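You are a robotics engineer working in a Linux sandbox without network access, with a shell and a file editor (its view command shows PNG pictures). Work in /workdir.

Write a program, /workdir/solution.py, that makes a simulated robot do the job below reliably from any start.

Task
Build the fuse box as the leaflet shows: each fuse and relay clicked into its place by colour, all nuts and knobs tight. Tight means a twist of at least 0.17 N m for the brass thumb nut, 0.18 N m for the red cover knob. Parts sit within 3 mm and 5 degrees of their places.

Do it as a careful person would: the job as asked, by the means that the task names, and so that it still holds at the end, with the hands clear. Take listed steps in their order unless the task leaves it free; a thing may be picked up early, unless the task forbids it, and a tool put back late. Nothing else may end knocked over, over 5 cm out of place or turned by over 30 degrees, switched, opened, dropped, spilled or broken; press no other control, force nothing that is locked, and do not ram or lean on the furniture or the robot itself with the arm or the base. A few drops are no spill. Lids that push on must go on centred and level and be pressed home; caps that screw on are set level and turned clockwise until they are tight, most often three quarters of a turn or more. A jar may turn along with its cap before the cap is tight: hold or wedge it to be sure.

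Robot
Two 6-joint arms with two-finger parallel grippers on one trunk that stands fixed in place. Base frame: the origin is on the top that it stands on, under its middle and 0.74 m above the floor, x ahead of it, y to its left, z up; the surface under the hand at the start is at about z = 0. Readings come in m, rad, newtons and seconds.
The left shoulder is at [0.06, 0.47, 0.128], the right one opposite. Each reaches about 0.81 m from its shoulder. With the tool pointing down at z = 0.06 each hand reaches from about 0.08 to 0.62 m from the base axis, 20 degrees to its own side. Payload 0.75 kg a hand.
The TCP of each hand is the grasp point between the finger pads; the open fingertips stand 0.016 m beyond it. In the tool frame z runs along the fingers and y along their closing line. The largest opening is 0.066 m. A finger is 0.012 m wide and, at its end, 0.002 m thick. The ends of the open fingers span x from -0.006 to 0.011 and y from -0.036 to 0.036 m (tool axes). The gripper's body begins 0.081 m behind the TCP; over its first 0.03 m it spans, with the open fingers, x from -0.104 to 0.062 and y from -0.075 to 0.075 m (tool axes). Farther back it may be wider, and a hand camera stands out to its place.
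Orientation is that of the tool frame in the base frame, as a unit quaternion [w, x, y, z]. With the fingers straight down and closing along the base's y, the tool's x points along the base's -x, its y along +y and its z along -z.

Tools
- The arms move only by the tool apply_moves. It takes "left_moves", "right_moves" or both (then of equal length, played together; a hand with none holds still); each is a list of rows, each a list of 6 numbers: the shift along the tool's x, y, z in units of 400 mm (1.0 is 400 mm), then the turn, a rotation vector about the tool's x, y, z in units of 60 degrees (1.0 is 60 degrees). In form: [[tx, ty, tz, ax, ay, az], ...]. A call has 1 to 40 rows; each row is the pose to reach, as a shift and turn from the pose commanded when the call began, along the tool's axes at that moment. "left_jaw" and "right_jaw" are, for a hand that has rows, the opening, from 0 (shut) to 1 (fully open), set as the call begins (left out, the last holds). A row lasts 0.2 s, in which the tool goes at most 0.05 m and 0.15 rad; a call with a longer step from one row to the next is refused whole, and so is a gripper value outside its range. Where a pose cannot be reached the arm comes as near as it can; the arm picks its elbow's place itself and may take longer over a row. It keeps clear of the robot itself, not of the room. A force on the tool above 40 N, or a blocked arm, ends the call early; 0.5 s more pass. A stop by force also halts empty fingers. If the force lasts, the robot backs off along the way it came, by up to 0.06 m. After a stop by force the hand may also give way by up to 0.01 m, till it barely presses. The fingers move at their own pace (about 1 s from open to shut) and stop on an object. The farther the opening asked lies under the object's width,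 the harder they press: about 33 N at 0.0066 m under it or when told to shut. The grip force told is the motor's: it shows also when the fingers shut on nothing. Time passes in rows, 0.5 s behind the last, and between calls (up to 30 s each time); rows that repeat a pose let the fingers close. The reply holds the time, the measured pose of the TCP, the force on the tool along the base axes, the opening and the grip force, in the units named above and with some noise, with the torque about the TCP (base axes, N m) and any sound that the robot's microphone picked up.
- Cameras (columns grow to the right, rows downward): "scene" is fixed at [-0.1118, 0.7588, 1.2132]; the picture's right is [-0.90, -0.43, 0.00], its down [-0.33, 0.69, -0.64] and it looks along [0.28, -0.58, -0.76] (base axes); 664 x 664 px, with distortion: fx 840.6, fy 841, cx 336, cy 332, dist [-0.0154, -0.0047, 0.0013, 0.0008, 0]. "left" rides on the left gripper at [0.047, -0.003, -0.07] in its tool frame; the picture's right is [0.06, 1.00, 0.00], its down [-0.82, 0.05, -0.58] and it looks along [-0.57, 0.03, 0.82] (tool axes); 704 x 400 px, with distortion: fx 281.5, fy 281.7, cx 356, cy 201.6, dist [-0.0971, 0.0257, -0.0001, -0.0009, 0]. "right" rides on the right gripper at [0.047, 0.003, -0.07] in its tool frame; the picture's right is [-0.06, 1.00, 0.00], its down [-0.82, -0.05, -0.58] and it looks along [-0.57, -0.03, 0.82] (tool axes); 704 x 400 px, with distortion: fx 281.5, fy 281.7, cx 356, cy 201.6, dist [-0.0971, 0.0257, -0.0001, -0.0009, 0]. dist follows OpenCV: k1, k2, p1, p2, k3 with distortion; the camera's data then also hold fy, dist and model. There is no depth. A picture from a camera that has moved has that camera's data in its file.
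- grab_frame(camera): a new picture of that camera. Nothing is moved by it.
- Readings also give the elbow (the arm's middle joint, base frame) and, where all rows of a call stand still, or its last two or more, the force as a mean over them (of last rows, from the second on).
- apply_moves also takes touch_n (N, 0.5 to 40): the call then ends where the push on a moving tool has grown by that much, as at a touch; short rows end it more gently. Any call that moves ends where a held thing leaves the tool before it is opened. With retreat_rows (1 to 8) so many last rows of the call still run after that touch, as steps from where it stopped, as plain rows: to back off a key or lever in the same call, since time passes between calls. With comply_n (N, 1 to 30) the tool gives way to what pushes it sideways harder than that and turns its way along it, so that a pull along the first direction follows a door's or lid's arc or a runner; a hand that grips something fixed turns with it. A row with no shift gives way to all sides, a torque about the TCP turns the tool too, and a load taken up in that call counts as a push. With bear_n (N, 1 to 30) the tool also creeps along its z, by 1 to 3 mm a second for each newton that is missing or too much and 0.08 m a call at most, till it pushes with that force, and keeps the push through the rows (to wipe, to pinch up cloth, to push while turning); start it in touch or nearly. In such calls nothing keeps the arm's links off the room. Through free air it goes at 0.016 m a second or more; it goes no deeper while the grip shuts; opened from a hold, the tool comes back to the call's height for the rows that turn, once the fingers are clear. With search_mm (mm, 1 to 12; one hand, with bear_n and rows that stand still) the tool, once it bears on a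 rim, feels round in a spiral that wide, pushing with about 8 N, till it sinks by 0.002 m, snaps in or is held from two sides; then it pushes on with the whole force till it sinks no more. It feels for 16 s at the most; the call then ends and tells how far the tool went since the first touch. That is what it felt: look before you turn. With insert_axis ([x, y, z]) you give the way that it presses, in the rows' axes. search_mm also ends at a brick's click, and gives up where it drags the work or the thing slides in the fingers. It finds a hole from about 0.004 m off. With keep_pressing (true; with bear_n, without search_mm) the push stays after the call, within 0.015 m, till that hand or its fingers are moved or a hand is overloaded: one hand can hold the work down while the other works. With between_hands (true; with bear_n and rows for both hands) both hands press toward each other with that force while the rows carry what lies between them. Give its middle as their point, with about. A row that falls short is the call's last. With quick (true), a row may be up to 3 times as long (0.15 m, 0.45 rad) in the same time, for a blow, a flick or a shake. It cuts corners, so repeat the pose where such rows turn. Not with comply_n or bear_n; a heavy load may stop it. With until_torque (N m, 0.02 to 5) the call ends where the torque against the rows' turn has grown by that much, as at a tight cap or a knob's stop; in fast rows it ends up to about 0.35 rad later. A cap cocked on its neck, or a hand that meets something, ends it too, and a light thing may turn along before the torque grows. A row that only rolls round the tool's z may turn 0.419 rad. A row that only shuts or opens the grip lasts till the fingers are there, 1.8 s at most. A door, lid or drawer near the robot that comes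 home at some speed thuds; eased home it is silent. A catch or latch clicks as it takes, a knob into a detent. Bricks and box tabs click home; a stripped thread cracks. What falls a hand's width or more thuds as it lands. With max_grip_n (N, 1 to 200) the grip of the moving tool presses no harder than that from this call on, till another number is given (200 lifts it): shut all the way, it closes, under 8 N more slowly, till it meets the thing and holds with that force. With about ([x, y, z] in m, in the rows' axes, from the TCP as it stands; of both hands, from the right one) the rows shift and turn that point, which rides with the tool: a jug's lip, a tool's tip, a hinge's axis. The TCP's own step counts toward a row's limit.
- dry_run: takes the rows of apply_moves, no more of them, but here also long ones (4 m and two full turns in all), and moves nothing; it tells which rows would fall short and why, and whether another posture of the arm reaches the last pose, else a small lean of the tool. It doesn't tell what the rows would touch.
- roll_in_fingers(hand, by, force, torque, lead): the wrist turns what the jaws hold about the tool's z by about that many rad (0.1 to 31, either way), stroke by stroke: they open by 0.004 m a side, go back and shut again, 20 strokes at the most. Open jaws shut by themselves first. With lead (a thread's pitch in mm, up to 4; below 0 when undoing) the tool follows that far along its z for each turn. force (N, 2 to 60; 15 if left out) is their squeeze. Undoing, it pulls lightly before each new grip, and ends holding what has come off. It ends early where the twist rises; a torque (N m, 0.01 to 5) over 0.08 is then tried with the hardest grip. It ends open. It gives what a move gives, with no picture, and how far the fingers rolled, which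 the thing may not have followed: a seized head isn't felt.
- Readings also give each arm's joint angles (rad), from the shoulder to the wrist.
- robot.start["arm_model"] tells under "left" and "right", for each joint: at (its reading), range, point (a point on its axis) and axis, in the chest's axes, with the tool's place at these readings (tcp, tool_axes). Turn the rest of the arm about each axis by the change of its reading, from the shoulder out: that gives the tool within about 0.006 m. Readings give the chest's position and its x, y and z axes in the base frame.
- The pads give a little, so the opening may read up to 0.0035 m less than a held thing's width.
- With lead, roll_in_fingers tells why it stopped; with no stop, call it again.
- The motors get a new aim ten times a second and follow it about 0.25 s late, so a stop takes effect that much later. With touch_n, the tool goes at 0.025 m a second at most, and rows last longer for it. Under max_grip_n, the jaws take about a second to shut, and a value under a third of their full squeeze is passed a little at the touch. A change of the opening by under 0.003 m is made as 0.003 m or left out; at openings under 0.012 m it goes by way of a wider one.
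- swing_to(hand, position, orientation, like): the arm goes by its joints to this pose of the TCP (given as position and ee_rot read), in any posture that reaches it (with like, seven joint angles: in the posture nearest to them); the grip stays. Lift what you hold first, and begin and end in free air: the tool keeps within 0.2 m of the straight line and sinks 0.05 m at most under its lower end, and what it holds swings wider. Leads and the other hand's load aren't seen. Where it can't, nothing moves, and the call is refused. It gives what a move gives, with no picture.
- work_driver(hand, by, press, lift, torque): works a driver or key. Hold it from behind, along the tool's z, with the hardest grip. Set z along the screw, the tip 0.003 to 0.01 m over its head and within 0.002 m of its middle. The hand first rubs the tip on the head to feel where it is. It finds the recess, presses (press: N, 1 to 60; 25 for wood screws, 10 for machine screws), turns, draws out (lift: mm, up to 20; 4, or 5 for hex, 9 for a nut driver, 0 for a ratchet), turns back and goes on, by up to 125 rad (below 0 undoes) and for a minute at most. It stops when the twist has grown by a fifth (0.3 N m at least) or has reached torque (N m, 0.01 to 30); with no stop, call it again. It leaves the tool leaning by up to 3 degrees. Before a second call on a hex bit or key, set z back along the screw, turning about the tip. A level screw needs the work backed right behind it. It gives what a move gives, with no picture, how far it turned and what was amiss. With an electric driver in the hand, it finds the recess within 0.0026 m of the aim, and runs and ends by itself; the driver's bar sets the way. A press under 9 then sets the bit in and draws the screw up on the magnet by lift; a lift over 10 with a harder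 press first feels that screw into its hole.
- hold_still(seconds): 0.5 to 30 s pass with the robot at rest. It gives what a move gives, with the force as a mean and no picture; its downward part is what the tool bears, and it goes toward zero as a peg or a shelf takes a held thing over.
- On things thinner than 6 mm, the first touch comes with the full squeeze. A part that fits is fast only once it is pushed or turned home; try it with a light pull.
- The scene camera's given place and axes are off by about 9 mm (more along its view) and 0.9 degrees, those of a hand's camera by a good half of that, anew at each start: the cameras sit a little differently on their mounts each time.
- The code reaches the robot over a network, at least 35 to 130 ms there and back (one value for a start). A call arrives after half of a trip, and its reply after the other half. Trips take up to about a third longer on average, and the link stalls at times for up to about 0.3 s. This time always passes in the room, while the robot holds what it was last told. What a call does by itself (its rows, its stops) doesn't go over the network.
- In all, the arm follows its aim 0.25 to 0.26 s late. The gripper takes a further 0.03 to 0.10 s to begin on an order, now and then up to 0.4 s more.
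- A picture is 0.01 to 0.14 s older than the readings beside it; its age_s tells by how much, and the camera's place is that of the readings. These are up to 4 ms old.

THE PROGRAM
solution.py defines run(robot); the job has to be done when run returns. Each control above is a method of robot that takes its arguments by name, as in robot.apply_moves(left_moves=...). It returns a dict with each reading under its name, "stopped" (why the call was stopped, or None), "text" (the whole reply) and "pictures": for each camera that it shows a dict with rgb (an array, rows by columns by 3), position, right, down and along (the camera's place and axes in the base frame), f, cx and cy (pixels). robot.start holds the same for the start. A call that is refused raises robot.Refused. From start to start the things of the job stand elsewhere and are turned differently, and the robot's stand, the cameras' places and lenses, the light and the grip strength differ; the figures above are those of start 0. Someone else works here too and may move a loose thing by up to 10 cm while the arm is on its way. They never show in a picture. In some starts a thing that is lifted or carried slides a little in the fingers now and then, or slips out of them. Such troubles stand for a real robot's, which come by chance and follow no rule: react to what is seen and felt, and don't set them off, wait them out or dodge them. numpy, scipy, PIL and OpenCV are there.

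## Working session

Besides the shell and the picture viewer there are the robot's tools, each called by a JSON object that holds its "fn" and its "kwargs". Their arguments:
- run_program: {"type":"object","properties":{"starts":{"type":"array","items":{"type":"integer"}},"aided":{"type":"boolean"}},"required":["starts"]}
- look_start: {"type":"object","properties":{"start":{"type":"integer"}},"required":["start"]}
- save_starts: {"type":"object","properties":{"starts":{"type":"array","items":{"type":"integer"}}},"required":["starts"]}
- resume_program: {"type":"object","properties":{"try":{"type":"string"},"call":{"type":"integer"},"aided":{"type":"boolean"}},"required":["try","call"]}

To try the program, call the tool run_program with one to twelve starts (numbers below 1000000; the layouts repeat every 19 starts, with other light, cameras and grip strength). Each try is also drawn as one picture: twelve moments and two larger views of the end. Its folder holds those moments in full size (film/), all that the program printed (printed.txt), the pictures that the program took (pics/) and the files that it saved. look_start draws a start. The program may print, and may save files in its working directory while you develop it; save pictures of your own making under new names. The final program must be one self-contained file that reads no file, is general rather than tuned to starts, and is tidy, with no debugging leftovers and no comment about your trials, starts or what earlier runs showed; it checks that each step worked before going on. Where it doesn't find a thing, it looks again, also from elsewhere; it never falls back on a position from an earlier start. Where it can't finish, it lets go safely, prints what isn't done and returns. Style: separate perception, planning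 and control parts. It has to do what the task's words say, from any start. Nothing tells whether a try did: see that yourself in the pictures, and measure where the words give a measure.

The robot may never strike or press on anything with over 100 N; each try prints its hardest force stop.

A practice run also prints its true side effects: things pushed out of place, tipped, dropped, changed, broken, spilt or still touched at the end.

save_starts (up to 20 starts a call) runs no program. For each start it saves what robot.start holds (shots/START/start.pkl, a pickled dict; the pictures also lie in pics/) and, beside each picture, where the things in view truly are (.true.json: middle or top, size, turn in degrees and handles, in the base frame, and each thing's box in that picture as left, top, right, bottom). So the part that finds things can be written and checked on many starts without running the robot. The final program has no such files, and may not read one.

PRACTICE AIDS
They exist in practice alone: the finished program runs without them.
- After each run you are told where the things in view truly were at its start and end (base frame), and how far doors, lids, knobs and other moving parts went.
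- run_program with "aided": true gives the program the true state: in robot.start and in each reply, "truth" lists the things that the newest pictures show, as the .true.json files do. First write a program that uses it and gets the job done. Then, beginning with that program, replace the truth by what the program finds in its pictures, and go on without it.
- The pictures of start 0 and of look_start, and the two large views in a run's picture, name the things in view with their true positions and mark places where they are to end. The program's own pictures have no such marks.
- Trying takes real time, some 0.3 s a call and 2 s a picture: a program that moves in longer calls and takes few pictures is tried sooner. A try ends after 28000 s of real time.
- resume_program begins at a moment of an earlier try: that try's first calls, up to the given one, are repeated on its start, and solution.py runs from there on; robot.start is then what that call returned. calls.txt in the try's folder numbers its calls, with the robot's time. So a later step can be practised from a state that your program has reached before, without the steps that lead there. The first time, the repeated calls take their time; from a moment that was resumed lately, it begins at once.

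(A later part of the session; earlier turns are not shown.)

```bash
cd /workdir; cat src/a_*.py src/b_*.py
```

```text
"""Builds the fuse box: main fuse, washers, nuts, relays, blade fuses, cover and knobs.

The file has these parts: geometry, the kit's dimensions, perception, the arm's model,
control, planning and the job. Poses are 4 x 4 matrices; lengths are in metres.
"""
from contextlib import suppress
from copy import copy
from dataclasses import dataclass, field, replace
from functools import partial
from itertools import product
from typing import Callable

import cv2
import numpy as np
from scipy.ndimage import gaussian_filter1d, maximum_filter1d
from scipy.optimize import least_squares, linear_sum_assignment
from scipy.spatial.transform import Rotation

# ======================================================================================
# Geometry
# ======================================================================================

MM = 0.001
DEG = np.pi / 180
X, Y, Z = np.eye(3)


def frame(position=(0, 0, 0), axes=None):
    pose = np.eye(4)
    pose[:3, 3] = position
    if axes is not None:
        pose[:3, :3] = axes
    return pose


def twist(vector):
    """The pose with this shift and rotation vector."""
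    return frame(vector[:3], cv2.Rodrigues(np.array(vector[3:], float))[0])


def untwist(pose):
    return np.r_[pose[:3, 3], Rotation.from_matrix(pose[:3, :3]).as_rotvec()]


def shift(x=0.0, y=0.0, z=0.0):
    return frame((x, y, z))


def turn(axis, angle):
    return twist(np.r_[0, 0, 0, axis * angle])


def level(x, y, z=0.0, yaw=0.0):
    return shift(x, y, z) @ turn(Z, yaw)


def inverse(pose):
    return frame(-pose[:3, :3].T @ pose[:3, 3], pose[:3, :3].T)


def carry(pose, points):
    return np.asarray(points) @ pose[:3, :3].T + pose[:3, 3]


def origin(pose):
    return pose[:3, 3]


def yaw_of(pose):
    return np.arctan2(pose[1, 0] - pose[0, 1], pose[0, 0] + pose[1, 1])


def tilt_of(pose):
    return np.arccos(min(1.0, abs(pose[2, 2])))


def levelled(pose, z=None):
    return level(pose[0, 3], pose[1, 3], pose[2, 3] if z is None else z, yaw_of(pose))


def gap(start, goal):
    """Shift and rotation vector from one pose to another, along the base's axes."""
    rotation = Rotation.from_matrix(goal[:3, :3] @ start[:3, :3].T)
    return np.r_[origin(goal) - origin(start), rotation.as_rotvec()]


def between(start, goal, share):
    step = twist(gap(start, goal) * share)
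    return frame(origin(start) + origin(step), step[:3, :3] @ start[:3, :3])


def apart(first, second):
    """Distance of two poses as seen from above."""
    return float(np.hypot(*(origin(first) - origin(second))[:2]))


def unit(vectors):
    return vectors / (np.linalg.norm(vectors, axis=-1, keepdims=True) + 1e-12)


def wrapped(angle, period=2 * np.pi):
    return (angle + period / 2) % period - period / 2


def hand_pose(position, heading=0.0, lean=0.0):
    """Fingers down, camera facing along the heading; leaning makes it face further down."""
    return level(*position, heading) @ turn(Y, np.pi + lean)


def heading_of(hand):
    return np.arctan2(-hand[0, 1], hand[1, 1])


def alike(pose, yaw):
    """Of a thing's two poses half a turn apart, the one that is nearer to this yaw."""
    return pose @ turn(Z, np.pi * (abs(wrapped(yaw_of(pose) - yaw)) > np.pi / 2))


def spokes(count):
    angles = np.arange(count) * 2 * np.pi / count
    return np.column_stack([np.cos(angles), np.sin(angles), np.zeros(count)])


@dataclass
class Solid:
    """A box or a cylinder that stands on its frame."""
    pose: np.ndarray
    size: np.ndarray
    round: bool = False

    def moved(self, pose):
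        return Solid(pose @ self.pose, self.size, self.round)

    def from_middle(self, points):
        return carry(inverse(self.pose), points) - self.size * Z / 2

    def distance(self, points):
        local = abs(self.from_middle(points))
        if self.round:
            local[:, 0], local[:, 1] = np.hypot(local[:, 0], local[:, 1]), 0
        beyond = local - self.size / 2
        return np.linalg.norm(np.maximum(beyond, 0), axis=1) + np.minimum(beyond.max(1), 0)

    def hides(self, points, eye):
        start = self.from_middle(points)
        way = self.from_middle(eye) - start + 1e-9
        enter, leave = np.sort([(side * self.size / 2 - start) / way for side in (-1, 1)], 0)
        return np.maximum(enter.max(1), 0.01) < np.minimum(leave.min(1), 1)

    def points(self):
        if self.round:
            local = np.vstack([spokes(12) * self.size / 2 + Z * z for z in (0, self.size[2])])
        else:
            steps = [np.linspace(-side / 2, side / 2, int(side / 0.015) + 2) for side in self.size]
            local = np.array(list(product(*steps))) + self.size * Z / 2
        return carry(self.pose, local)


def clearance(points, solids):
    return min(float(solid.distance(points).min()) for solid in solids)


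# ======================================================================================
# The kit, the leaflet and the gripper
# ======================================================================================


def mm(*lengths):
    return np.array(lengths) * MM


@dataclass(eq=False)
class Kind:
    """A sort of part. Its frame lies in the middle of its body's underside; y is the gripped way."""
    name: str
    shape: str
    size: np.ndarray  # of the body
    grip_depth: float  # of the fingertips under the top
    hue: tuple = None  # and how far it strays, in degrees; None for white and grey
    bore: float = 0.0
    pitch: float = 0.0  # of the thread
    bevel: float = 0.0
    span: float = 0.0  # from the middle to each of two holes

    @property
    def height(self):
        return self.size[2]

    @property
    def round(self):
        return self.shape in ("nut", "washer")


FUSES = {colour: Kind(colour + " fuse", "block", mm(9, 29, 22), 11 * MM, hue, bevel=0.55 * MM)
         for colour, hue in (("red", (0, 11)), ("orange", (26, 11)),
                             ("yellow", (53, 12)), ("green", (136, 25)))}
RELAYS = {colour: Kind(colour + " relay", "block", mm(22, 28, 26), 13 * MM, hue, bevel=1.25 * MM)
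          for colour, hue in (("blue", (222, 8)), ("grey", None), ("white", None))}
MAIN_FUSE = Kind("main fuse", "strap", mm(24, 19, 16), 12 * MM, (277, 22), 9.2 * MM,
                 bevel=1.4 * MM, span=25.4 * MM)
WASHER = Kind("washer", "washer", mm(19, 19, 2.4), 2.4 * MM, None, 9 * MM)
NUT = Kind("brass nut", "nut", mm(22, 22, 14), 6 * MM, (48, 13), 8.3 * MM, 1.25 * MM)
KNOB = Kind("red knob", "nut", mm(25, 25, 14), 9 * MM, (0, 13), 6.3 * MM, 1.0 * MM)
COVER = Kind("cover", "cover", mm(60, 14, 53), 11 * MM, None, 8 * MM,  # sized as its handle
             bevel=1.1 * MM, span=110 * MM)

BLADES = 11 * MM  # stand out under a fuse or relay
HUB = 4 * MM  # the narrower foot of a nut or knob
STRAP_SIZE, STRAP_FOOT = mm(70, 17, 1.6), 5 * MM  # the main fuse's copper strap
LID_SIZE, HANDLE_SIZE, GASKET_SIZE = mm(248, 116, 35), mm(60, 14, 18), mm(245.5, 113.3, 2)

# The box's frame lies on the table under its middle: x towards the studs, y towards the cable.
BOX_SIZE = mm(248, 116, 30)
BOX_TOP = BOX_SIZE[2]
FUSE_SOCKETS = [mm(-77 + 15 * index, -24.4) for index in range(8)]
RELAY_SOCKETS = [mm(-72.5 + 32 * index, 25.6) for index in range(4)]
FUSE_MARK, RELAY_MARK = mm(11.22, 31.25), mm(24.25, 30.25)
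STUDS, STUD_SIZE = [mm(71, -25.4), mm(71, 25.4)], mm(8, 8, 55)
POSTS, POST_SIZE, PILLAR_SIZE = [mm(-110, 0), mm(110, 0)], mm(6, 6, 79), mm(10, 10, 62)

# The rack and the tray lie with their x to the robot's right.
RACK_SIZE = mm(250, 139.5, 16)
FUSE_SLOTS = [mm(-98 + 28 * index, -35, 16) for index in range(8)]
RELAY_SLOTS = [mm(-87 + 58 * index, 35, 16) for index in range(4)]
TRAY_SIZE = mm(259.5, 84, 6)
PEGS = [mm(45, -22, 15), mm(45, 22, 15)]  # their shoulders carry the washers
PEG_SIZE = mm(12, 12, 20)

FIXTURES = {
    "box": [Solid(shift(), BOX_SIZE), Solid(shift(*mm(-20, 92)), mm(46, 68, 34)),
            *(Solid(shift(*stud), STUD_SIZE, True) for stud in STUDS),
            *(Solid(shift(*post), size, True) for post in POSTS for size in (POST_SIZE, PILLAR_SIZE))],
    "rack": [Solid(shift(), RACK_SIZE)],
    "tray": [Solid(shift(), TRAY_SIZE), *(Solid(shift(*peg[:2]), PEG_SIZE, True) for peg in PEGS)]}
POLE = Solid(shift(), mm(60, 60, 900), True)
TRUNK = [POLE, Solid(shift(), mm(110, 110, 80), True)]

# A finger's outline in the tool's frame; y counts from its pad.
FINGER_BACK = mm([17.45, 21.45, -29], [8.43, 1.97, 16])
FINGER_END = mm([8.14, -0.09, 16], [-1.28, -0.14, 16])
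FINGER_FRONT = mm([-1.28, -0.14, 16], [-23.68, 6.13, -45])
FINGERTIP = mm(3, 0, 16)
ROLL_TIP = mm(0.7, 0, 16)  # nuts are held there, next to the axis that the wrist rolls about
WIDEST = 66 * MM


def solids_of(kind, pose):
    if kind is COVER:
        return [Solid(pose, LID_SIZE), Solid(pose @ shift(z=LID_SIZE[2]), HANDLE_SIZE)]
    solids = [Solid(pose, kind.size, kind.round)]
    if kind is MAIN_FUSE:
        solids.append(Solid(pose @ shift(z=STRAP_FOOT), STRAP_SIZE))
    if kind.shape == "block":
        solids.append(Solid(pose @ shift(z=-BLADES), np.r_[kind.size[:2] - 7 * MM, BLADES]))
    return solids


def points_of(kind, pose):
    return np.vstack([solid.points() for solid in solids_of(kind, pose)])


def gripper_points(opening):
    """Points on the gripper's outside, in the tool's frame."""
    fingers = [(x, side * (opening / MM / 2 + y), 16 - rise)
               for rise in (0, 6, 14, 24, 36, 50, 70) for side in (-1, 1)
               for x in np.linspace(-5 - 0.3 * rise, 10 + 0.17 * rise, 3 + rise // 14)
               for y in (0, 2 + 0.43 * rise)]
    rail = product((-35, 0, 35), np.linspace(-75, 75, 8), [-81])
    housing = [(x, y, z) for x, z in ((-60, -95), (-82, -95), (-104, -95), (-122, -125))
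               for y in (-25, 0, 25)]
    camera = product((38, 50, 64), (-15, 0, 15), [-60])
    return mm(*fingers, *rail, *housing, *camera)


@dataclass(eq=False)
class Step:
    """One part's way into the box, in the box's frame."""
    kind: Kind
    number: int
    seat: np.ndarray
    entry: float  # the height over the seat at which the part meets its slots, stud or post
    facings: tuple  # the hand's possible headings in degrees, best first

    def __str__(self):
        return f"part {self.number} ({self.kind.name})"


def leaflet():
    """The steps in the leaflet's order; relays and fuses go along the box's x."""
    relays = [RELAYS[colour] for colour in ("grey", "blue", "blue", "white")]
    fuses = [FUSES[colour] for colour in
             ("red", "yellow", "green", "orange", "yellow", "red", "orange", "green")]
    rows = [(MAIN_FUSE, np.mean(STUDS, 0), 32.6, 17.4, (90, -90)),
            *((WASHER, stud, 39.2, 15.8, (90, -90)) for stud in STUDS),
            *((NUT, stud, 41.6, 13.4, (180, 90)) for stud in STUDS),
            *((kind, socket, 24.5, 11, (180,))
              for kind, socket in zip(relays + fuses, RELAY_SOCKETS + FUSE_SOCKETS)),
            (COVER, (0, 0), 30, 17, (0, 180)),
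            (KNOB, POSTS[0], 65, 14, (0, 45, 80)),
            (KNOB, POSTS[1], 65, 14, (180, 135, 100))]
    return [Step(kind, number, np.r_[place, height * MM], entry * MM, facings)
            for number, (kind, place, height, entry, facings) in enumerate(rows, 1)]


STEPS = leaflet()
```

```bash
cd /workdir; cat src/c_*.py
```

```text
# ======================================================================================
# Perception: pictures, edges and model fitting
# ======================================================================================

PROFILE_STEP = 0.5  # px between the samples of a profile across an edge


class View:
    """A picture with its lens, its camera's pose and the pixels that no finger hides."""

    def __init__(self, picture):
        self.rgb = cv2.GaussianBlur(np.asarray(picture["rgb"], np.float32), (0, 0), 0.7)
        self.focal = np.array([picture["f"], picture.get("fy", picture["f"])], float)
        self.centre = np.array([picture["cx"], picture["cy"]], float) - 0.5
        self.distortion = np.array(picture.get("dist", np.zeros(5)), float)
        axes = np.column_stack([picture["right"], picture["down"], picture["along"]])
        self.pose = frame(picture["position"], Rotation.from_matrix(axes).as_matrix())
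        self.clear = np.ones(self.rgb.shape[:2], np.float32)
        self.joints = self.hand = self.opening = None

    def pixels(self, points):
        """Pixels of points in the camera's frame."""
        flat = np.clip(points[..., :2] / np.maximum(points[..., 2:], 1e-4), -3, 3)
        x, y = flat[..., 0], flat[..., 1]
        k1, k2, p1, p2 = self.distortion[:4]
        r2 = np.minimum(x * x + y * y, 3.0)
        radial = 1 + r2 * (k1 + k2 * r2)
        bent = np.stack([x * radial + 2 * p1 * x * y + p2 * (r2 + 2 * x * x),
                         y * radial + 2 * p2 * x * y + p1 * (r2 + 2 * y * y)], -1)
        return bent * self.focal + self.centre

    def project(self, pose, points):
        return self.pixels(carry(inverse(self.pose) @ pose, points))

    def point_at(self, pixel, height):
        """Where the ray through a pixel meets a level plane."""
        flat = cv2.undistortPoints(np.reshape((pixel - self.centre) / self.focal, (1, 1, 2)),
                                   np.eye(3), self.distortion).ravel()
        ray = self.pose[:3, :3] @ np.r_[flat, 1]
        return origin(self.pose) + ray * (height - self.pose[2, 3]) / min(ray[2], -1e-3)

    def shows(self, pixels):
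        return sample(self.clear, pixels, cv2.BORDER_CONSTANT) > 0.99

    def hide(self, pose, outline, margin=7):
        """Marks what lies behind a closed outline as hidden."""
        outline = np.asarray(outline)
        dense = np.linspace(outline, np.roll(outline, -1, 0), 12, axis=1).reshape(-1, 3)
        polygon = [np.round(self.project(pose, dense)).astype(np.int32)]
        cv2.fillPoly(self.clear, polygon, 0)
        cv2.polylines(self.clear, polygon, True, 0, margin)

    def hide_glare(self):
        glare = cv2.erode((self.rgb.min(-1) > 200).astype(np.uint8), np.ones((13, 13)))
        self.clear[cv2.dilate(glare, np.ones((21, 21))) > 0] = 0

    def colours(self, pose, points):
        """Colours of those of the points that are in sight."""
        pixels = self.project(pose, points)
        return sample(self.rgb, pixels)[self.shows(pixels)]

    def plan(self, image, middle, span, cell):
        """The image laid on the level plane through middle, and the plane's points."""
        steps = np.arange(-span, span + cell / 2, cell)
        points = np.stack(np.meshgrid(steps, steps, [0.0]), -1)[:, :, 0] + middle
        pixels = self.project(np.eye(4), points)
        return sample(image, pixels), self.shows(pixels), points


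def sample(image, pixels, border=cv2.BORDER_REPLICATE):
    grid = np.asarray(pixels, np.float32).reshape(len(pixels), -1, 2)
    values = cv2.remap(image, grid, None, cv2.INTER_LINEAR, borderMode=border)
    return values.reshape(pixels.shape[:-1] + image.shape[2:])


def brightness(rgb):
    return rgb.mean(-1)


def chroma(rgb):
    """Colour as a complex number: its angle is the hue, its size the saturation."""
    red, green, blue = np.moveaxis(rgb, -1, 0)
    return (red - (green + blue) / 2 + 0.866j * (green - blue)) / (rgb.max(-1) + 12)


def ramp(value, low, high):
    return np.clip((value - low) / (high - low), 0, 1).astype(np.float32)


def tinted(hue, width, weak=0.12, strong=0.3):
    """A measure from 0 to 1 of how well colours match a hue (degrees)."""
    def likeness(rgb):
        colour = chroma(rgb) * np.exp(-1j * hue * DEG)
        return ramp(abs(colour), weak, strong) * ramp(abs(np.angle(colour)) / DEG, 2 * width, width)
    return likeness


def greyness(rgb):
    return ramp(abs(chroma(rgb)), 0.25, 0.1)


def redness(rgb):
    return rgb[..., 0] - rgb[..., 1:].mean(-1)


def across(values, pixels):
    """The profiles so many pixels further in and further out."""
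    steps = round(pixels / PROFILE_STEP)
    return np.roll(values, steps, 1), np.roll(values, -steps, 1)


def any_step(profiles):
    inner, outer = across(profiles, 1)
    return np.linalg.norm(inner - outer, axis=-1) / 14


def bright_inside(profiles):
    inner, outer = across(brightness(profiles), 1)
    return (inner - outer) / 8


def dark_inside(profiles):
    return -bright_inside(profiles)


def colour_inside(likeness):
    def strength(profiles):
        inner, outer = across(likeness(profiles), 2.5)
        return any_step(profiles) * ramp(inner - outer, -0.15, 0.45) * ramp(inner, 0, 0.3)
    return strength


def line_of(measure, half_width, contrast):
    def strength(profiles):
        values = measure(profiles)
        inner, outer = across(values, half_width)
        is_line = ramp(values - np.maximum(inner, outer), -contrast / 4, contrast / 4)
        return (values - (inner + outer) / 2) * is_line / contrast
    return strength


@dataclass
class Edge:
    """Points along an edge of a model. Strength rates profiles; 1 is a faint edge."""
    points: np.ndarray
    along: np.ndarray
    outward: np.ndarray
    strength: Callable
    noise: float = 1.0  # px

    def moved(self, pose):
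        axes = pose[:3, :3].T
        return Edge(carry(pose, self.points), self.along @ axes, self.outward @ axes,
                    self.strength, self.noise)

    def only(self, keep):
        return Edge(self.points[keep], self.along[keep], self.outward[keep],
                    self.strength, self.noise)

    def unhidden(self, solids, eye):
        hidden = np.zeros(len(self.points), bool)
        for solid in solids:
            hidden |= solid.hides(self.points, eye)
        return self.only(~hidden)


def joined(edges):
    stacks = [np.vstack([getattr(edge, name) for edge in edges])
              for name in ("points", "along", "outward")]
    return Edge(*stacks, edges[0].strength, edges[0].noise)


def polygon(corners, spacing, strength, noise=1.0):
    points, along = [], []
    for start, end in zip(corners, np.roll(corners, -1, 0)):
        count = int(np.linalg.norm(end - start) / spacing)
        for share in np.linspace(0, 1, count + 2)[1:-1]:
            points.append(start + share * (end - start))
            along.append(unit(end - start))
    points, along = np.reshape(points, (-1, 3)), np.reshape(along, (-1, 3))
    return Edge(points, along, unit(points - np.mean(corners, 0)), strength, noise)


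def rectangle(x, y, z, width, depth):
    return np.array([[x + a * width / 2, y + b * depth / 2, z]
                     for a, b in ((-1, -1), (1, -1), (1, 1), (-1, 1))])


def circle(middle, radius, strength, noise=1.0, count=28):
    outward = spokes(count)
    return Edge(middle + radius * outward, np.cross(Z, outward), outward, strength, noise)


def flanks(eye, place, radius, low, high, strength, noise):
    """The two sides of an upright cylinder."""
    outward = np.repeat([[1], [-1]], 5, 0) * unit(np.cross(Z, np.r_[place[:2] - eye[:2], 0]))
    heights = np.tile(np.linspace(low, high, 7)[1:-1], 2)[:, None]
    return Edge(np.r_[place[:2], 0] + radius * outward + heights * Z, np.tile(Z, (10, 1)),
                outward, strength, noise)


def hull_from(eye, vertices):
    """The vertices on the outline of a convex body, in order."""
    ahead = unit(vertices.mean(0) - eye)
    sideways = np.linalg.svd(ahead[None])[2][1:]
    rays = vertices - eye
    flat = (rays @ sideways.T) / (rays @ ahead)[:, None]
    return vertices[cv2.convexHull(flat.astype(np.float32), returnPoints=False).ravel()]


def bevelled_box(size, foot=0.0, bevel=1.1 * MM):
    half = size / 2
    return np.array([(foot + half[2]) * Z + np.array(signs) * (half - bevel * (1 - axis))
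                     for signs in product((-1, 1), repeat=3) for axis in np.eye(3)])


class Profiles:
    """Edge strengths along the normals of a model's edges, as the pictures show them."""

    def __init__(self, views, model, pose, reach):
        self.offsets = np.arange(-reach, reach + 0.01, PROFILE_STEP)
        border = 10
        wide = np.arange(-border, len(self.offsets) + border) * PROFILE_STEP - reach
        strengths, slopes, noises, shown = [], [], [], []
        nudged = [pose @ twist(step) for step in np.eye(6) * 1e-5]
        edges = [(view, edge) for view in views
                 for edge in model(origin(inverse(pose) @ view.pose)) if len(edge.points)]
        for view, edge in edges:
            pixels = view.project(pose, edge.points)
            along = unit(view.project(pose, edge.points + 1e-4 * edge.along) - pixels)
            outward = view.project(pose, edge.points + 1e-4 * edge.outward) - pixels
            normal = along[:, ::-1] * [-1, 1]
            normal *= np.where((normal * outward).sum(1) < 0, -1, 1)[:, None]
            line = pixels[:, None] + wide[:, None] * normal[:, None]
            colours = np.mean([sample(view.rgb, line + side * along[:, None])
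                               for side in (-1.3, 0, 1.3)], 0)
            strengths.append((edge.strength(colours) * view.shows(line))[:, border:-border])
            slopes.append(np.column_stack(
                [((view.project(other, edge.points) - pixels) * normal).sum(1) / 1e-5
                 for other in nudged]))
            noises.append(np.full(len(pixels), edge.noise))
            shown.append(view.shows(pixels))
        self.shown = np.concatenate(shown)
        self.strengths = np.maximum(np.vstack(strengths), 0)[self.shown]
        self.slopes = np.vstack(slopes)[self.shown]
        self.noises = np.concatenate(noises)[self.shown]

    def peaks(self):
        """How far out each edge point truly lies (px), and how sure that is (0 to 1)."""
        nearness = np.exp(-0.7 * (self.offsets / self.offsets[-1]) ** 2)
        best = (np.sqrt(self.strengths) * nearness)[:, 1:-1].argmax(1) + 1
        rows = np.arange(len(best))
        for _ in range(2):
            uphill = np.argmax([self.strengths[rows, best + side] for side in (-1, 0, 1)], 0)
            best = np.clip(best + uphill - 1, 1, len(self.offsets) - 2)
        before, peak, after = (self.strengths[rows, best + side] for side in (-1, 0, 1))
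        fraction = np.clip((after - before) / (2 * (2 * peak - before - after) + 1e-9), -1, 1)
        sure = ramp(peak, 0.5, 1.5) * (peak >= np.maximum(before, after))
        return self.offsets[best] + PROFILE_STEP * fraction, sure

    def best_guess(self, spread):
        """The change of pose within the spread that puts most points on an edge."""
        random = np.random.default_rng(0)
        votes = self.strengths / (self.strengths + 2) / self.noises[:, None]
        rows = np.arange(len(votes))
        leaders = np.zeros((1, 6))
        for scale, count in ((1.2, 2500), (0.35, 60), (0.12, 40)):
            blur = max(1.0, 0.2 * scale * self.offsets[-1])
            soft = gaussian_filter1d(maximum_filter1d(votes, int(blur) | 1), blur)
            soft[:, [0, -1]] = 0
            jitter = random.normal(size=(count, len(leaders), 6)) * spread * scale
            guesses = np.vstack([leaders, (leaders + jitter).reshape(-1, 6)])
            places = (guesses @ self.slopes.T - self.offsets[0]) / PROFILE_STEP + 0.5
            scores = soft[rows, np.clip(places, 0, votes.shape[1] - 1).astype(int)].sum(1)
            scores *= 1 - 0.004 * ((guesses / spread) ** 2).sum(1)
            leaders = guesses[np.argsort(-scores)[:25]]
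        return leaders[0]


@dataclass
class Fit:
    pose: np.ndarray
    matched: float = 0.0  # number of edge points that lie on an edge
    share: float = 0.0  # their share of the points in sight
    covariance: np.ndarray = None


def spread_of(flat, height, tilt, yaw):
    """How far a pose may be off, from millimetres and degrees."""
    return np.array([flat * MM, flat * MM, height * MM, tilt * DEG, tilt * DEG, yaw * DEG])


def fit_model(views, model, guess, spread):
    """Moves a model from the guess onto the pictures' edges; model(eye) gives its edges."""
    pose = guess
    found = Profiles(views, model, pose, 2)
    for scale in (1, 0.3):
        if len(found.slopes) < 8:
            return Fit(guess)
        reach = 3 * np.percentile(np.linalg.norm(found.slopes * spread * scale, axis=1), 80)
        if reach > 3:
            found = Profiles(views, model, pose, min(round(reach) + 1, 60))
            pose = pose @ twist(found.best_guess(spread * scale))
    return refine(views, model, pose, guess, spread)


def refine(views, model, pose, guess, spread):
    """Sharpens a pose that is nearly right, weighing the edges against the guess."""
    for reach in (4, 3, 2):
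        found = Profiles(views, model, pose, reach)
        if len(found.slopes) < 8:
            return Fit(guess)
        offsets, sure = found.peaks()
        drift, step = untwist(inverse(guess) @ pose), np.zeros(6)
        for _ in range(6):
            misses = offsets - found.slopes @ step
            weights = sure / found.noises ** 2 / (1 + (misses / (0.3 * reach)) ** 2) ** 2
            information = found.slopes.T @ (found.slopes * weights[:, None]) + np.diag(spread ** -2)
            step = np.linalg.solve(
                information, found.slopes.T @ (weights * offsets) - drift / spread ** 2)
        pose = pose @ twist(step)
    matched = float((sure * (abs(misses) < 0.5 + 0.6 * found.noises)).sum())
    return Fit(pose, matched, matched / len(sure), np.linalg.inv(information))


def best_fit(views, model, guesses, spread):
    return max((fit_model(views, model, guess, spread) for guess in guesses),
               key=lambda fit: fit.matched * fit.share, default=Fit(np.eye(4)))


def propose(view, image, patches, middle, span, yaws, scales=(1.0,), cell=1.5 * MM, count=4):
    """Level poses near middle where a pattern of (corners, weight) patches suits the image."""
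    plan, shown, points = view.plan(image, middle, span, cell)
    size = int(max(np.linalg.norm(corners[:, :2], axis=1).max() for corners, _ in patches)
               * max(scales) / cell) + 12
    around = cv2.GaussianBlur(plan * shown, (0, 0), 5) / (
        cv2.GaussianBlur(shown.astype(np.float32), (0, 0), 5) + 1e-3)
    plan = np.pad((plan - around) * shown, size)
    eye, proposals = origin(view.pose), []
    for yaw, scale in product(yaws, scales):
        pattern = np.zeros((2 * size + 1,) * 2, np.float32)
        for corners, weight in patches:
            layer = np.zeros((6 * size + 3,) * 2, np.float32)
            flat = 3 * (carry(turn(Z, yaw), corners)[:, :2] * scale / cell + size) + 1
            cv2.fillPoly(layer, [np.round(flat).astype(np.int32)], weight)
            pattern += cv2.resize(layer, pattern.shape, interpolation=cv2.INTER_AREA)
        pattern = cv2.GaussianBlur(pattern, (0, 0), 1.0)
        match = cv2.matchTemplate(plan, pattern / np.linalg.norm(pattern), cv2.TM_CCORR)
        for _ in range(count if len(yaws) == 1 else 1):
            _, score, _, (column, row) = cv2.minMaxLoc(match)
            cv2.circle(match, (column, row), 6, -1e9, -1)
            place = eye + (points[row, column] - eye) / scale
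            proposals.append((score, level(*place, yaw)))
    return [pose for _, pose in sorted(proposals, key=lambda item: -item[0])[:count]]
```

```bash
cd /workdir; cat src/d_*.py src/e_*.py
```

```text
# ======================================================================================
# Perception: the things of the job
# ======================================================================================

WHITE_LINE = line_of(brightness, 2.5, 12)
RED_LINE = line_of(redness, 4, 10)


def finger_edges(opening):
    edges = []
    for side, (ends, shares, outward) in product((-1, 1), (
            (FINGER_BACK, np.linspace(0.3, 0.95, 14), X),
            (FINGER_END, np.linspace(0.25, 0.75, 5), -Y),
            (FINGER_FRONT, np.linspace(0.05, 0.9, 20), -Y))):
        start, end = (ends + Y * opening / 2) * [1, side, 1]
        rows = np.ones((len(shares), 1))
        edges.append(Edge(start + shares[:, None] * (end - start), rows * unit(end - start),
                          rows * outward * [1, side, 1], dark_inside, 0.4))
    return [joined(edges)]


def hide_fingers(view):
    knuckle = 0.75 * FINGER_BACK[0] + 0.25 * FINGER_BACK[1]
    outline = np.array([knuckle, FINGER_BACK[1], *FINGER_END, FINGER_FRONT[1],
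                        FINGER_FRONT[1] + [-0.01, 0, -0.025], FINGER_FRONT[1] + [0, 0.1, -0.025],
                        knuckle + 0.08 * Y])
    view.clear[:] = 1
    for side in (-1, 1):
        view.hide(view.hand, (outline + Y * view.opening / 2) * [1, side, 1])


def find_mount(views, told):
    """The camera's pose on the tool, from where the fingers show; None if they do not."""
    spread = spread_of(5, 5, 0.3, 0.3)

    def fits_from(mount):
        fits = []
        for view in views:
            view.pose, view.clear[:] = np.eye(4), 1
            edges = [edge.moved(inverse(mount)) for edge in finger_edges(view.opening)]
            fits.append(fit_model([view], lambda eye: edges, np.eye(4), spread))
        return [fit for fit in fits if abs(untwist(fit.pose)[3:]).max() < 1.3 * DEG]

    best = max(fits_from(told), key=lambda fit: fit.matched, default=Fit(np.eye(4)))
    rough = told @ frame(-origin(best.pose))
    spread[:3] = 1.2 * MM
    good = [fit for fit in fits_from(rough) if fit.share > 0.75]
    if len(good) < 3:
        return None
    prior = np.diag(spread ** -2)
    weights = [np.linalg.inv(fit.covariance) for fit in good]
    change = np.linalg.solve(sum(weights) - (len(good) - 1) * prior,
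                             sum(w @ untwist(fit.pose) for w, fit in zip(weights, good)))
    return rough @ inverse(twist(change))


def slab_edges(size, eye, spacing, noise):
    """The rim of a slab's top, and the foot of each wall that faces the eye."""
    rim = polygon(rectangle(0, 0, size[2], *size[:2]), spacing, any_step, noise)
    facing = ((eye - rim.points) * np.cross(rim.along, Z)).sum(1) > 0
    walls = joined([rim.only(facing), rim.only(facing).moved(shift(z=-size[2]))])
    walls.noise = 1.7 * noise
    return [rim.only(~facing), walls]


def socket_marks(grown=0.0):
    return [rectangle(*place, BOX_TOP, *(size + grown))
            for places, size in ((FUSE_SOCKETS, FUSE_MARK), (RELAY_SOCKETS, RELAY_MARK))
            for place in places]


BOX_MARKS = joined([polygon(mark, 5 * MM, WHITE_LINE, 0.5) for mark in socket_marks()])
BOX_RIM = polygon(rectangle(0, 0, BOX_TOP, *BOX_SIZE[:2]), 10 * MM, any_step, 1.5)


def box_model(eye):
    return [BOX_MARKS, BOX_RIM]


def propose_box(view, middle, span, yaws, scales):
    lines = cv2.morphologyEx(brightness(view.rgb), cv2.MORPH_TOPHAT, np.ones((7, 7)))
    patches = [(mark, weight) for weight in (1, -1) for mark in socket_marks(weight * 1.5 * MM)]
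    poses = propose(view, np.minimum(lines, 60), patches, np.r_[middle[:2], BOX_TOP], span, yaws, scales)
    return [pose @ shift(z=-BOX_TOP) for pose in poses]


def outline_strength(kind):
    if kind.hue is None or kind is RELAYS["blue"]:
        return any_step
    return colour_inside(tinted(*kind.hue))


def block_edges(kind, eye):
    outline = polygon(hull_from(eye, bevelled_box(kind.size, 0, kind.bevel)), 2.2 * MM, outline_strength(kind))
    if eye[2] < kind.height + 20 * MM:
        return [outline]
    top = rectangle(0, 0, kind.height, *(kind.size[:2] - 2 * kind.bevel))
    return [outline.only(outline.points[:, 2] < kind.height - 2.2 * MM), polygon(top, 2.5 * MM, any_step, 1.3)]


def strap_edges(kind, eye):
    body, top = hull_from(eye, bevelled_box(kind.size, 0, kind.bevel)), STRAP_FOOT + STRAP_SIZE[2]
    strap = polygon(hull_from(eye, bevelled_box(STRAP_SIZE, STRAP_FOOT, 0)), 3 * MM, any_step)
    holes = [circle(np.r_[y, 0, top - 0.3 * MM], kind.bore / 2, any_step, count=12) for _, y in STUDS]
    return [polygon(body, 3 * MM, outline_strength(kind), 1.5),
            joined([strap.only(abs(strap.points[:, 0]) > 18 * MM), *holes])]


def nut_edges(kind, eye):
    radius, strength = kind.size[0] / 2 - 0.15 * MM, outline_strength(kind)
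    top, foot = circle(kind.height * Z, radius, strength), circle(HUB * Z, radius, strength, 1.5)
    near = top.outward @ eye > radius
    near_top = circle(kind.height * Z, radius, any_step, 1.5).only(top.outward @ eye > 2.5 * radius)
    bore = circle(kind.height * Z, kind.bore / 2, any_step, 0.7, 16)
    return [top.only(~near), foot.only(near), near_top, bore]


def washer_edges(kind, eye):
    return [circle(kind.height * Z, kind.size[0] / 2, any_step, count=32),
            circle(kind.height * Z, kind.bore / 2, any_step, count=16)]


def cover_edges(kind, eye):
    gasket = rectangle(0, 0, GASKET_SIZE[2], *GASKET_SIZE[:2])
    handle = hull_from(eye, bevelled_box(HANDLE_SIZE, LID_SIZE[2]))
    return [polygon(gasket, 6 * MM, RED_LINE), polygon(handle, 3 * MM, any_step)]


def model_of(kind):
    return partial({"block": block_edges, "strap": strap_edges, "nut": nut_edges,
                    "washer": washer_edges, "cover": cover_edges}[kind.shape], kind)


def fit_held(view, kind, hold):
    """A part between the fingers: about where it was, or else slid and tipped."""
    spread = np.r_[mm(0.8, 0.4, 0.8), np.array([0.5, 1.5, 0.5]) * DEG]
    if not kind.span:
        view = copy(view)
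        view.clear = np.ones_like(view.clear)

    def best_of(*ranges):
        guesses = [view.hand @ frame(FINGERTIP + mm(x, 0, -rise)) @ turn(Y, tip * DEG)
                   @ frame(-FINGERTIP) @ hold for x, rise, tip in product(*ranges)]
        return best_fit([view], model_of(kind), guesses, spread)

    flat = kind is WASHER
    near = best_of((0, -2, 2), [0] if flat else (-1.3, 1.3), [0])
    near = refine([view], model_of(kind), near.pose, view.hand @ hold, spread * [2.5, 1, 0.5 if flat else 2, 1, 1, 1])
    if near.share > 0.68:
        return near
    slid = best_of(range(-6, 7, 3), range(-6, 13, 3), range(-18, 19, 6))
    note('   slid?', P6(inverse(view.hand @ hold) @ slid.pose), round(slid.matched), round(slid.share, 2), round(near.share, 2))  #DEV
    return slid if slid.share > near.share + 0.17 else near


def pin_edges(eye):
    """The studs and posts: their sides and the rims of their bevelled tips."""
    edges = [flanks(eye, post, PILLAR_SIZE[0] / 2, 40 * MM, PILLAR_SIZE[2], any_step, 0.7) for post in POSTS]
    for places, size in ((STUDS, STUD_SIZE), (POSTS, POST_SIZE)):
        for place in places:
            edges += [flanks(eye, place, size[0] / 2, size[2] - 13 * MM, size[2], any_step, 0.7),
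                      circle(np.r_[place, size[2]], size[0] / 2 - 0.75 * MM, any_step, count=10)]
    return joined(edges)


def assembly_model(mounted, held):
    """The box with the parts on it, less what they and a held one hide; all as (kind, pose)."""
    screens = [solids_of(kind, pose)[kind is COVER:] for kind, pose in mounted + held]
    is_open = all(kind is not COVER for kind, _ in mounted)

    def model(eye):
        own = [BOX_MARKS, pin_edges(eye), BOX_RIM][:2 + is_open]
        edges = [edge.unhidden(sum(screens, []), eye) for edge in own]
        for index, (kind, pose) in enumerate(mounted):
            if not kind.round:
                others = sum(screens[:index] + screens[index + 1:], [Solid(shift(), BOX_SIZE)])
                edges += [replace(edge, noise=2.5).moved(pose).unhidden(others, eye)
                          for edge in model_of(kind)(carry(inverse(pose), eye))[:1 if kind.span else 2]]
        return edges
    return model


def rack_model(eye):
    slots = [(slot, FUSES["red"]) for slot in FUSE_SLOTS] + [(slot, RELAYS["blue"]) for slot in RELAY_SLOTS]
    blocks = [polygon(hull_from(eye, slot + bevelled_box(kind.size)), 6 * MM, any_step)
              for slot, kind in slots]
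    return [*slab_edges(RACK_SIZE, eye, 5 * MM, 1), joined(blocks)]


def tray_model(eye):
    pins = [circle(np.r_[peg[:2], PEG_SIZE[2]], 2.4 * MM, any_step, 2, 12) for peg in PEGS]
    return [*slab_edges(TRAY_SIZE, eye, 5 * MM, 1), joined(pins)]


def propose_plate(view, size, middle, span, yaws, scales):
    patches = [(rectangle(0, 0, 0, *(size[:2] + margin)), weight)
               for margin, weight in ((14 * MM, -1), (0, 2), (-14 * MM, -1))]
    paleness = -np.minimum(abs(chroma(view.rgb)), 0.3).astype(np.float32)
    poses = propose(view, paleness, patches, np.r_[middle[:2], size[2]], span, yaws, scales, 2.5 * MM)
    return [pose @ shift(z=-size[2]) for pose in poses]


def propose_cover(view, middle, span, yaws, scales):
    lines = cv2.morphologyEx(redness(view.rgb), cv2.MORPH_TOPHAT, np.ones((9, 9)))
    patches = [(rectangle(0, 0, 0, *(GASKET_SIZE[:2] + 4 * MM * weight)), weight) for weight in (1, -1)]
    return propose(view, np.minimum(lines, 25), patches, middle, span, yaws, scales, 2.5 * MM)


def sort_by_colour(views, poses, kinds):
    """Which of the kinds of block stands at each of the poses."""
    top = np.array(list(product((-0.25, 0.25), (-0.4, -0.25, 0.25, 0.4), [1]))) * kinds[0].size
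    colours = np.array([np.median(np.vstack([view.colours(pose, top) for view in views]), 0)
                        for pose in poses])
    lightness = brightness(colours) / brightness(colours).max()

    def mismatch(kind):
        if kind.hue is None:
            return abs(chroma(colours)) + abs(lightness - (1 if kind is RELAYS["white"] else 0.8))
        return abs(chroma(colours) - 0.5 * np.exp(1j * kind.hue[0] * DEG))

    costs = np.nan_to_num([mismatch(kind) for kind in kinds]).T ** 2
    return [kinds[index] for index in linear_sum_assignment(costs)[1]]


def coloured_spots(view, kind):
    """Pixels in the middle of the larger patches of a kind's colour."""
    likeness = tinted(*kind.hue)(view.rgb) * view.clear
    mask = cv2.morphologyEx((likeness > 0.5).astype(np.uint8), cv2.MORPH_OPEN, np.ones((5, 5)))
    _, _, stats, middles = cv2.connectedComponentsWithStats(mask)
    areas = stats[1:, cv2.CC_STAT_AREA]
    return [middles[1 + index] for index in np.argsort(-areas)[:8] if areas[index] > 100]


def propose_washers(view, middle, span):
    shade = np.log(brightness(view.rgb) + 20)
    steepness = np.hypot(cv2.Sobel(shade, -1, 1, 0), cv2.Sobel(shade, -1, 0, 1))
    patches = [(spokes(24) * (diameter / 2 + weight * 0.7 * MM), weight)
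               for diameter in (WASHER.size[0], WASHER.bore) for weight in (1, -1)]
    poses = propose(view, np.minimum(steepness, 0.25), patches, middle + WASHER.height * Z, span,
                    [0.0], cell=0.7 * MM, count=8)
    return [pose @ shift(z=-WASHER.height) for pose in poses]


def washers_at_pegs(tray):
    """Poses of a washer that lies on a peg's shoulder or leans against it."""
    leaning = shift(*mm(12, 0, -3.7)) @ turn(Y, 34 * DEG)
    return [tray @ frame(peg) @ stance for peg in PEGS
            for stance in [shift()] + [turn(Z, angle * DEG) @ leaning for angle in range(0, 360, 20)]]


# ======================================================================================
# The arm's model
# ======================================================================================


class Chain:
    """An arm's kinematics, and how its true pose departs from what the motors read."""

    ERROR_SPREAD = np.r_[[0.05] * 6, [0.02] * 4, 0.3 * MM, 0.15 * MM, 0.4 * MM, [0.004] * 3]
    LAG_SPREAD = np.array([1.5, 5, 2, 2, 2, 2]) / 1000
    STIFFNESS = np.array([100, 300, 350, 60, 100, 10])  # N m / rad

    def __init__(self, description, chest):
        self.used = [index for index, axis in enumerate(description["axis"]) if np.any(axis)]
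        self.rest = np.array(description["at"])[self.used]
        self.limits = np.array(description["range"])[self.used]
        self.pivots = carry(chest, np.array(description["point"])[self.used])
        self.axes = unit(np.array(description["axis"])[self.used] @ chest[:3, :3].T)
        tool_axes = Rotation.from_matrix(np.transpose(description["tool_axes"])).as_matrix()
        self.tool = chest @ frame(description["tcp"], tool_axes)
        self.shoulder = self.pivots[1]
        self.sense = np.sign(self.axes[0, 2])  # the left arm's turning joints count backwards
        self.errors = np.zeros(len(self.ERROR_SPREAD))  # joint zeros, flex, tool
        self.extra_lag = np.zeros((2, 6))  # sag and friction, as learnt from small moves

    def forward(self, joints):
        """The tool's pose as it would be read, and its Jacobian."""
        pose, axes, pivots = np.eye(4), [], []
        for axis, pivot, angle in zip(self.axes, self.pivots, joints - self.rest):
            axes.append(pose[:3, :3] @ axis)
            pivots.append(pose[:3, :3] @ pivot + pose[:3, 3])
            rotation = cv2.Rodrigues(axis * angle)[0]
            pose = pose @ frame(pivot - rotation @ pivot, rotation)
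        pose = pose @ self.tool
        return pose, np.hstack([np.cross(axes, origin(pose) - pivots), axes]).T

    def truly(self, joints, errors=None):
        """The tool's true pose, and its Jacobian."""
        errors = self.errors if errors is None else errors
        levers = self.forward(joints)[1][2]
        pose, jacobian = self.forward(joints + errors[:6] + np.r_[0, errors[6:10], 0] * levers)
        return pose @ twist(errors[10:]), jacobian

    def refined(self, joints, read_pose):
        """The coarse joint readings, sharpened by the reading of the tool's pose."""
        pose, jacobian = self.forward(joints)
        weights = np.repeat([5.0, 0.8], 3)
        rows = np.vstack([jacobian * weights[:, None], np.eye(6)])
        misses = np.r_[gap(pose, read_pose) * weights, np.zeros(6)]
        return joints + np.linalg.lstsq(rows, misses, rcond=None)[0]

    def bearing(self, position):
        return np.arctan2(position[1] - self.shoulder[1], position[0] - self.shoulder[0])

    def wound_heading(self, hand):
        """The hand's heading, counted without passing the wrist's end stop."""
        bearing = self.bearing(origin(hand))
        return bearing + wrapped(heading_of(hand) - bearing)

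    def swivel(self, start, goal):
        return self.wound_heading(goal) - self.wound_heading(start)

    def between(self, start, goal, share):
        """A pose on the straight way, turning the way round that the wrist can."""
        swivel = self.swivel(start, goal)
        pose = between(start, frame(origin(goal), (turn(Z, -swivel) @ goal)[:3, :3]), share)
        return frame(origin(pose), (turn(Z, swivel * share) @ pose)[:3, :3])

    def solve(self, goal, joints=None):
        """Joint readings that put the tool truly at the goal, or None."""
        if joints is None:
            bearing = self.bearing(origin(goal))
            roll = bearing - self.wound_heading(goal)
            joints = [self.sense * bearing, 0.1, 1.6, 0, 1.4, self.sense * roll]
        joints = np.array(joints, float)
        for _ in range(30):
            pose, jacobian = self.truly(joints)
            miss = gap(pose, goal)
            if abs(miss).max() < 2e-5:
                return joints
            step = np.linalg.solve(jacobian.T @ jacobian + 1e-6 * np.eye(6), jacobian.T @ miss)
            joints += step * min(1, 0.4 / abs(step).max())
        return None

    def ease(self, goal):
        """How far the joints stay from their ends and the elbow from straight; < 0 out of reach."""
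        joints = self.solve(goal)
        if joints is None:
            return -1.0
        room = np.minimum(joints - self.limits[:, 0], self.limits[:, 1] - joints)
        return float((room - [0.1, 0.1, 0.35, 0.1, 0.05, 0.1]).min())

    def lag(self, joints):
        """By how much each joint sags under the arm's weight, and trails from friction."""
        levers = -self.forward(joints)[1][2]
        upper, fore, hand = levers[1] - levers[2], levers[2] - levers[4], levers[4]
        sag = [0, 47 * upper + 36 * fore + 8 * hand - 1, 29 * fore + 7 * hand,
               51 * levers[3], 25 * hand, 0]
        friction = [2.5, 6 + 32 * max(upper, 0), 5.5, 3, 3.5, 2.6]
        return np.array([sag, friction]) / 1000 + self.extra_lag

    def learn(self, asked, made):
        """Adapts the lag to how far the joints went in free air."""
        short = np.clip(asked - made, -0.004, 0.004) * (asked != 0)
        self.extra_lag += 0.15 * np.array([-short, short * np.sign(asked)])
        self.extra_lag = np.clip(self.extra_lag, [[-1], [-0.4]] * self.LAG_SPREAD, self.LAG_SPREAD)

    def strain(self, joints, force):
        """How far beyond their readings the joints must aim for the tool to exert a force."""
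        return self.forward(joints)[1][:3].T @ force / self.STIFFNESS


@dataclass
class Sighting:
    """A level thing on the table, as a hand's camera saw it."""
    chain: Chain
    joints: np.ndarray
    thing: str
    in_tool: np.ndarray
    covariance: np.ndarray


def calibrate(sightings):
    """Sets the chains' errors so that all sightings agree; gives the things' poses."""
    chains = list(dict.fromkeys(sighting.chain for sighting in sightings))
    rough = {s.thing: s.chain.truly(s.joints)[0] @ s.in_tool for s in sightings}
    whiteners = [np.linalg.inv(np.linalg.cholesky(s.covariance)) for s in sightings]

    def unpack(values):
        errors, places = np.split(values, [len(chains) * len(Chain.ERROR_SPREAD)])
        return (dict(zip(chains, errors.reshape(len(chains), -1))),
                {thing: level(x, y, 0, yaw) for thing, (x, y, yaw) in zip(rough, places.reshape(-1, 3))})

    def misses(values):
        errors, poses = unpack(values)
        rows = [error / Chain.ERROR_SPREAD for error in errors.values()]
        for s, whitener in zip(sightings, whiteners):
            seen = s.chain.truly(s.joints, errors[s.chain])[0] @ s.in_tool
            rows.append(whitener @ untwist(inverse(seen) @ poses[s.thing]))
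        return np.concatenate(rows)

    start = np.concatenate([chain.errors for chain in chains]
                           + [[*origin(pose)[:2], yaw_of(pose)] for pose in rough.values()])
    result = least_squares(misses, start, x_scale="jac", max_nfev=4)
    result = least_squares(misses, result.x, x_scale="jac", loss="soft_l1", f_scale=2, max_nfev=4)
    errors, poses = unpack(result.x)
    for chain, error in errors.items():
        chain.errors = error
    calibrate.last = result.fun  #DEV
    return poses
```

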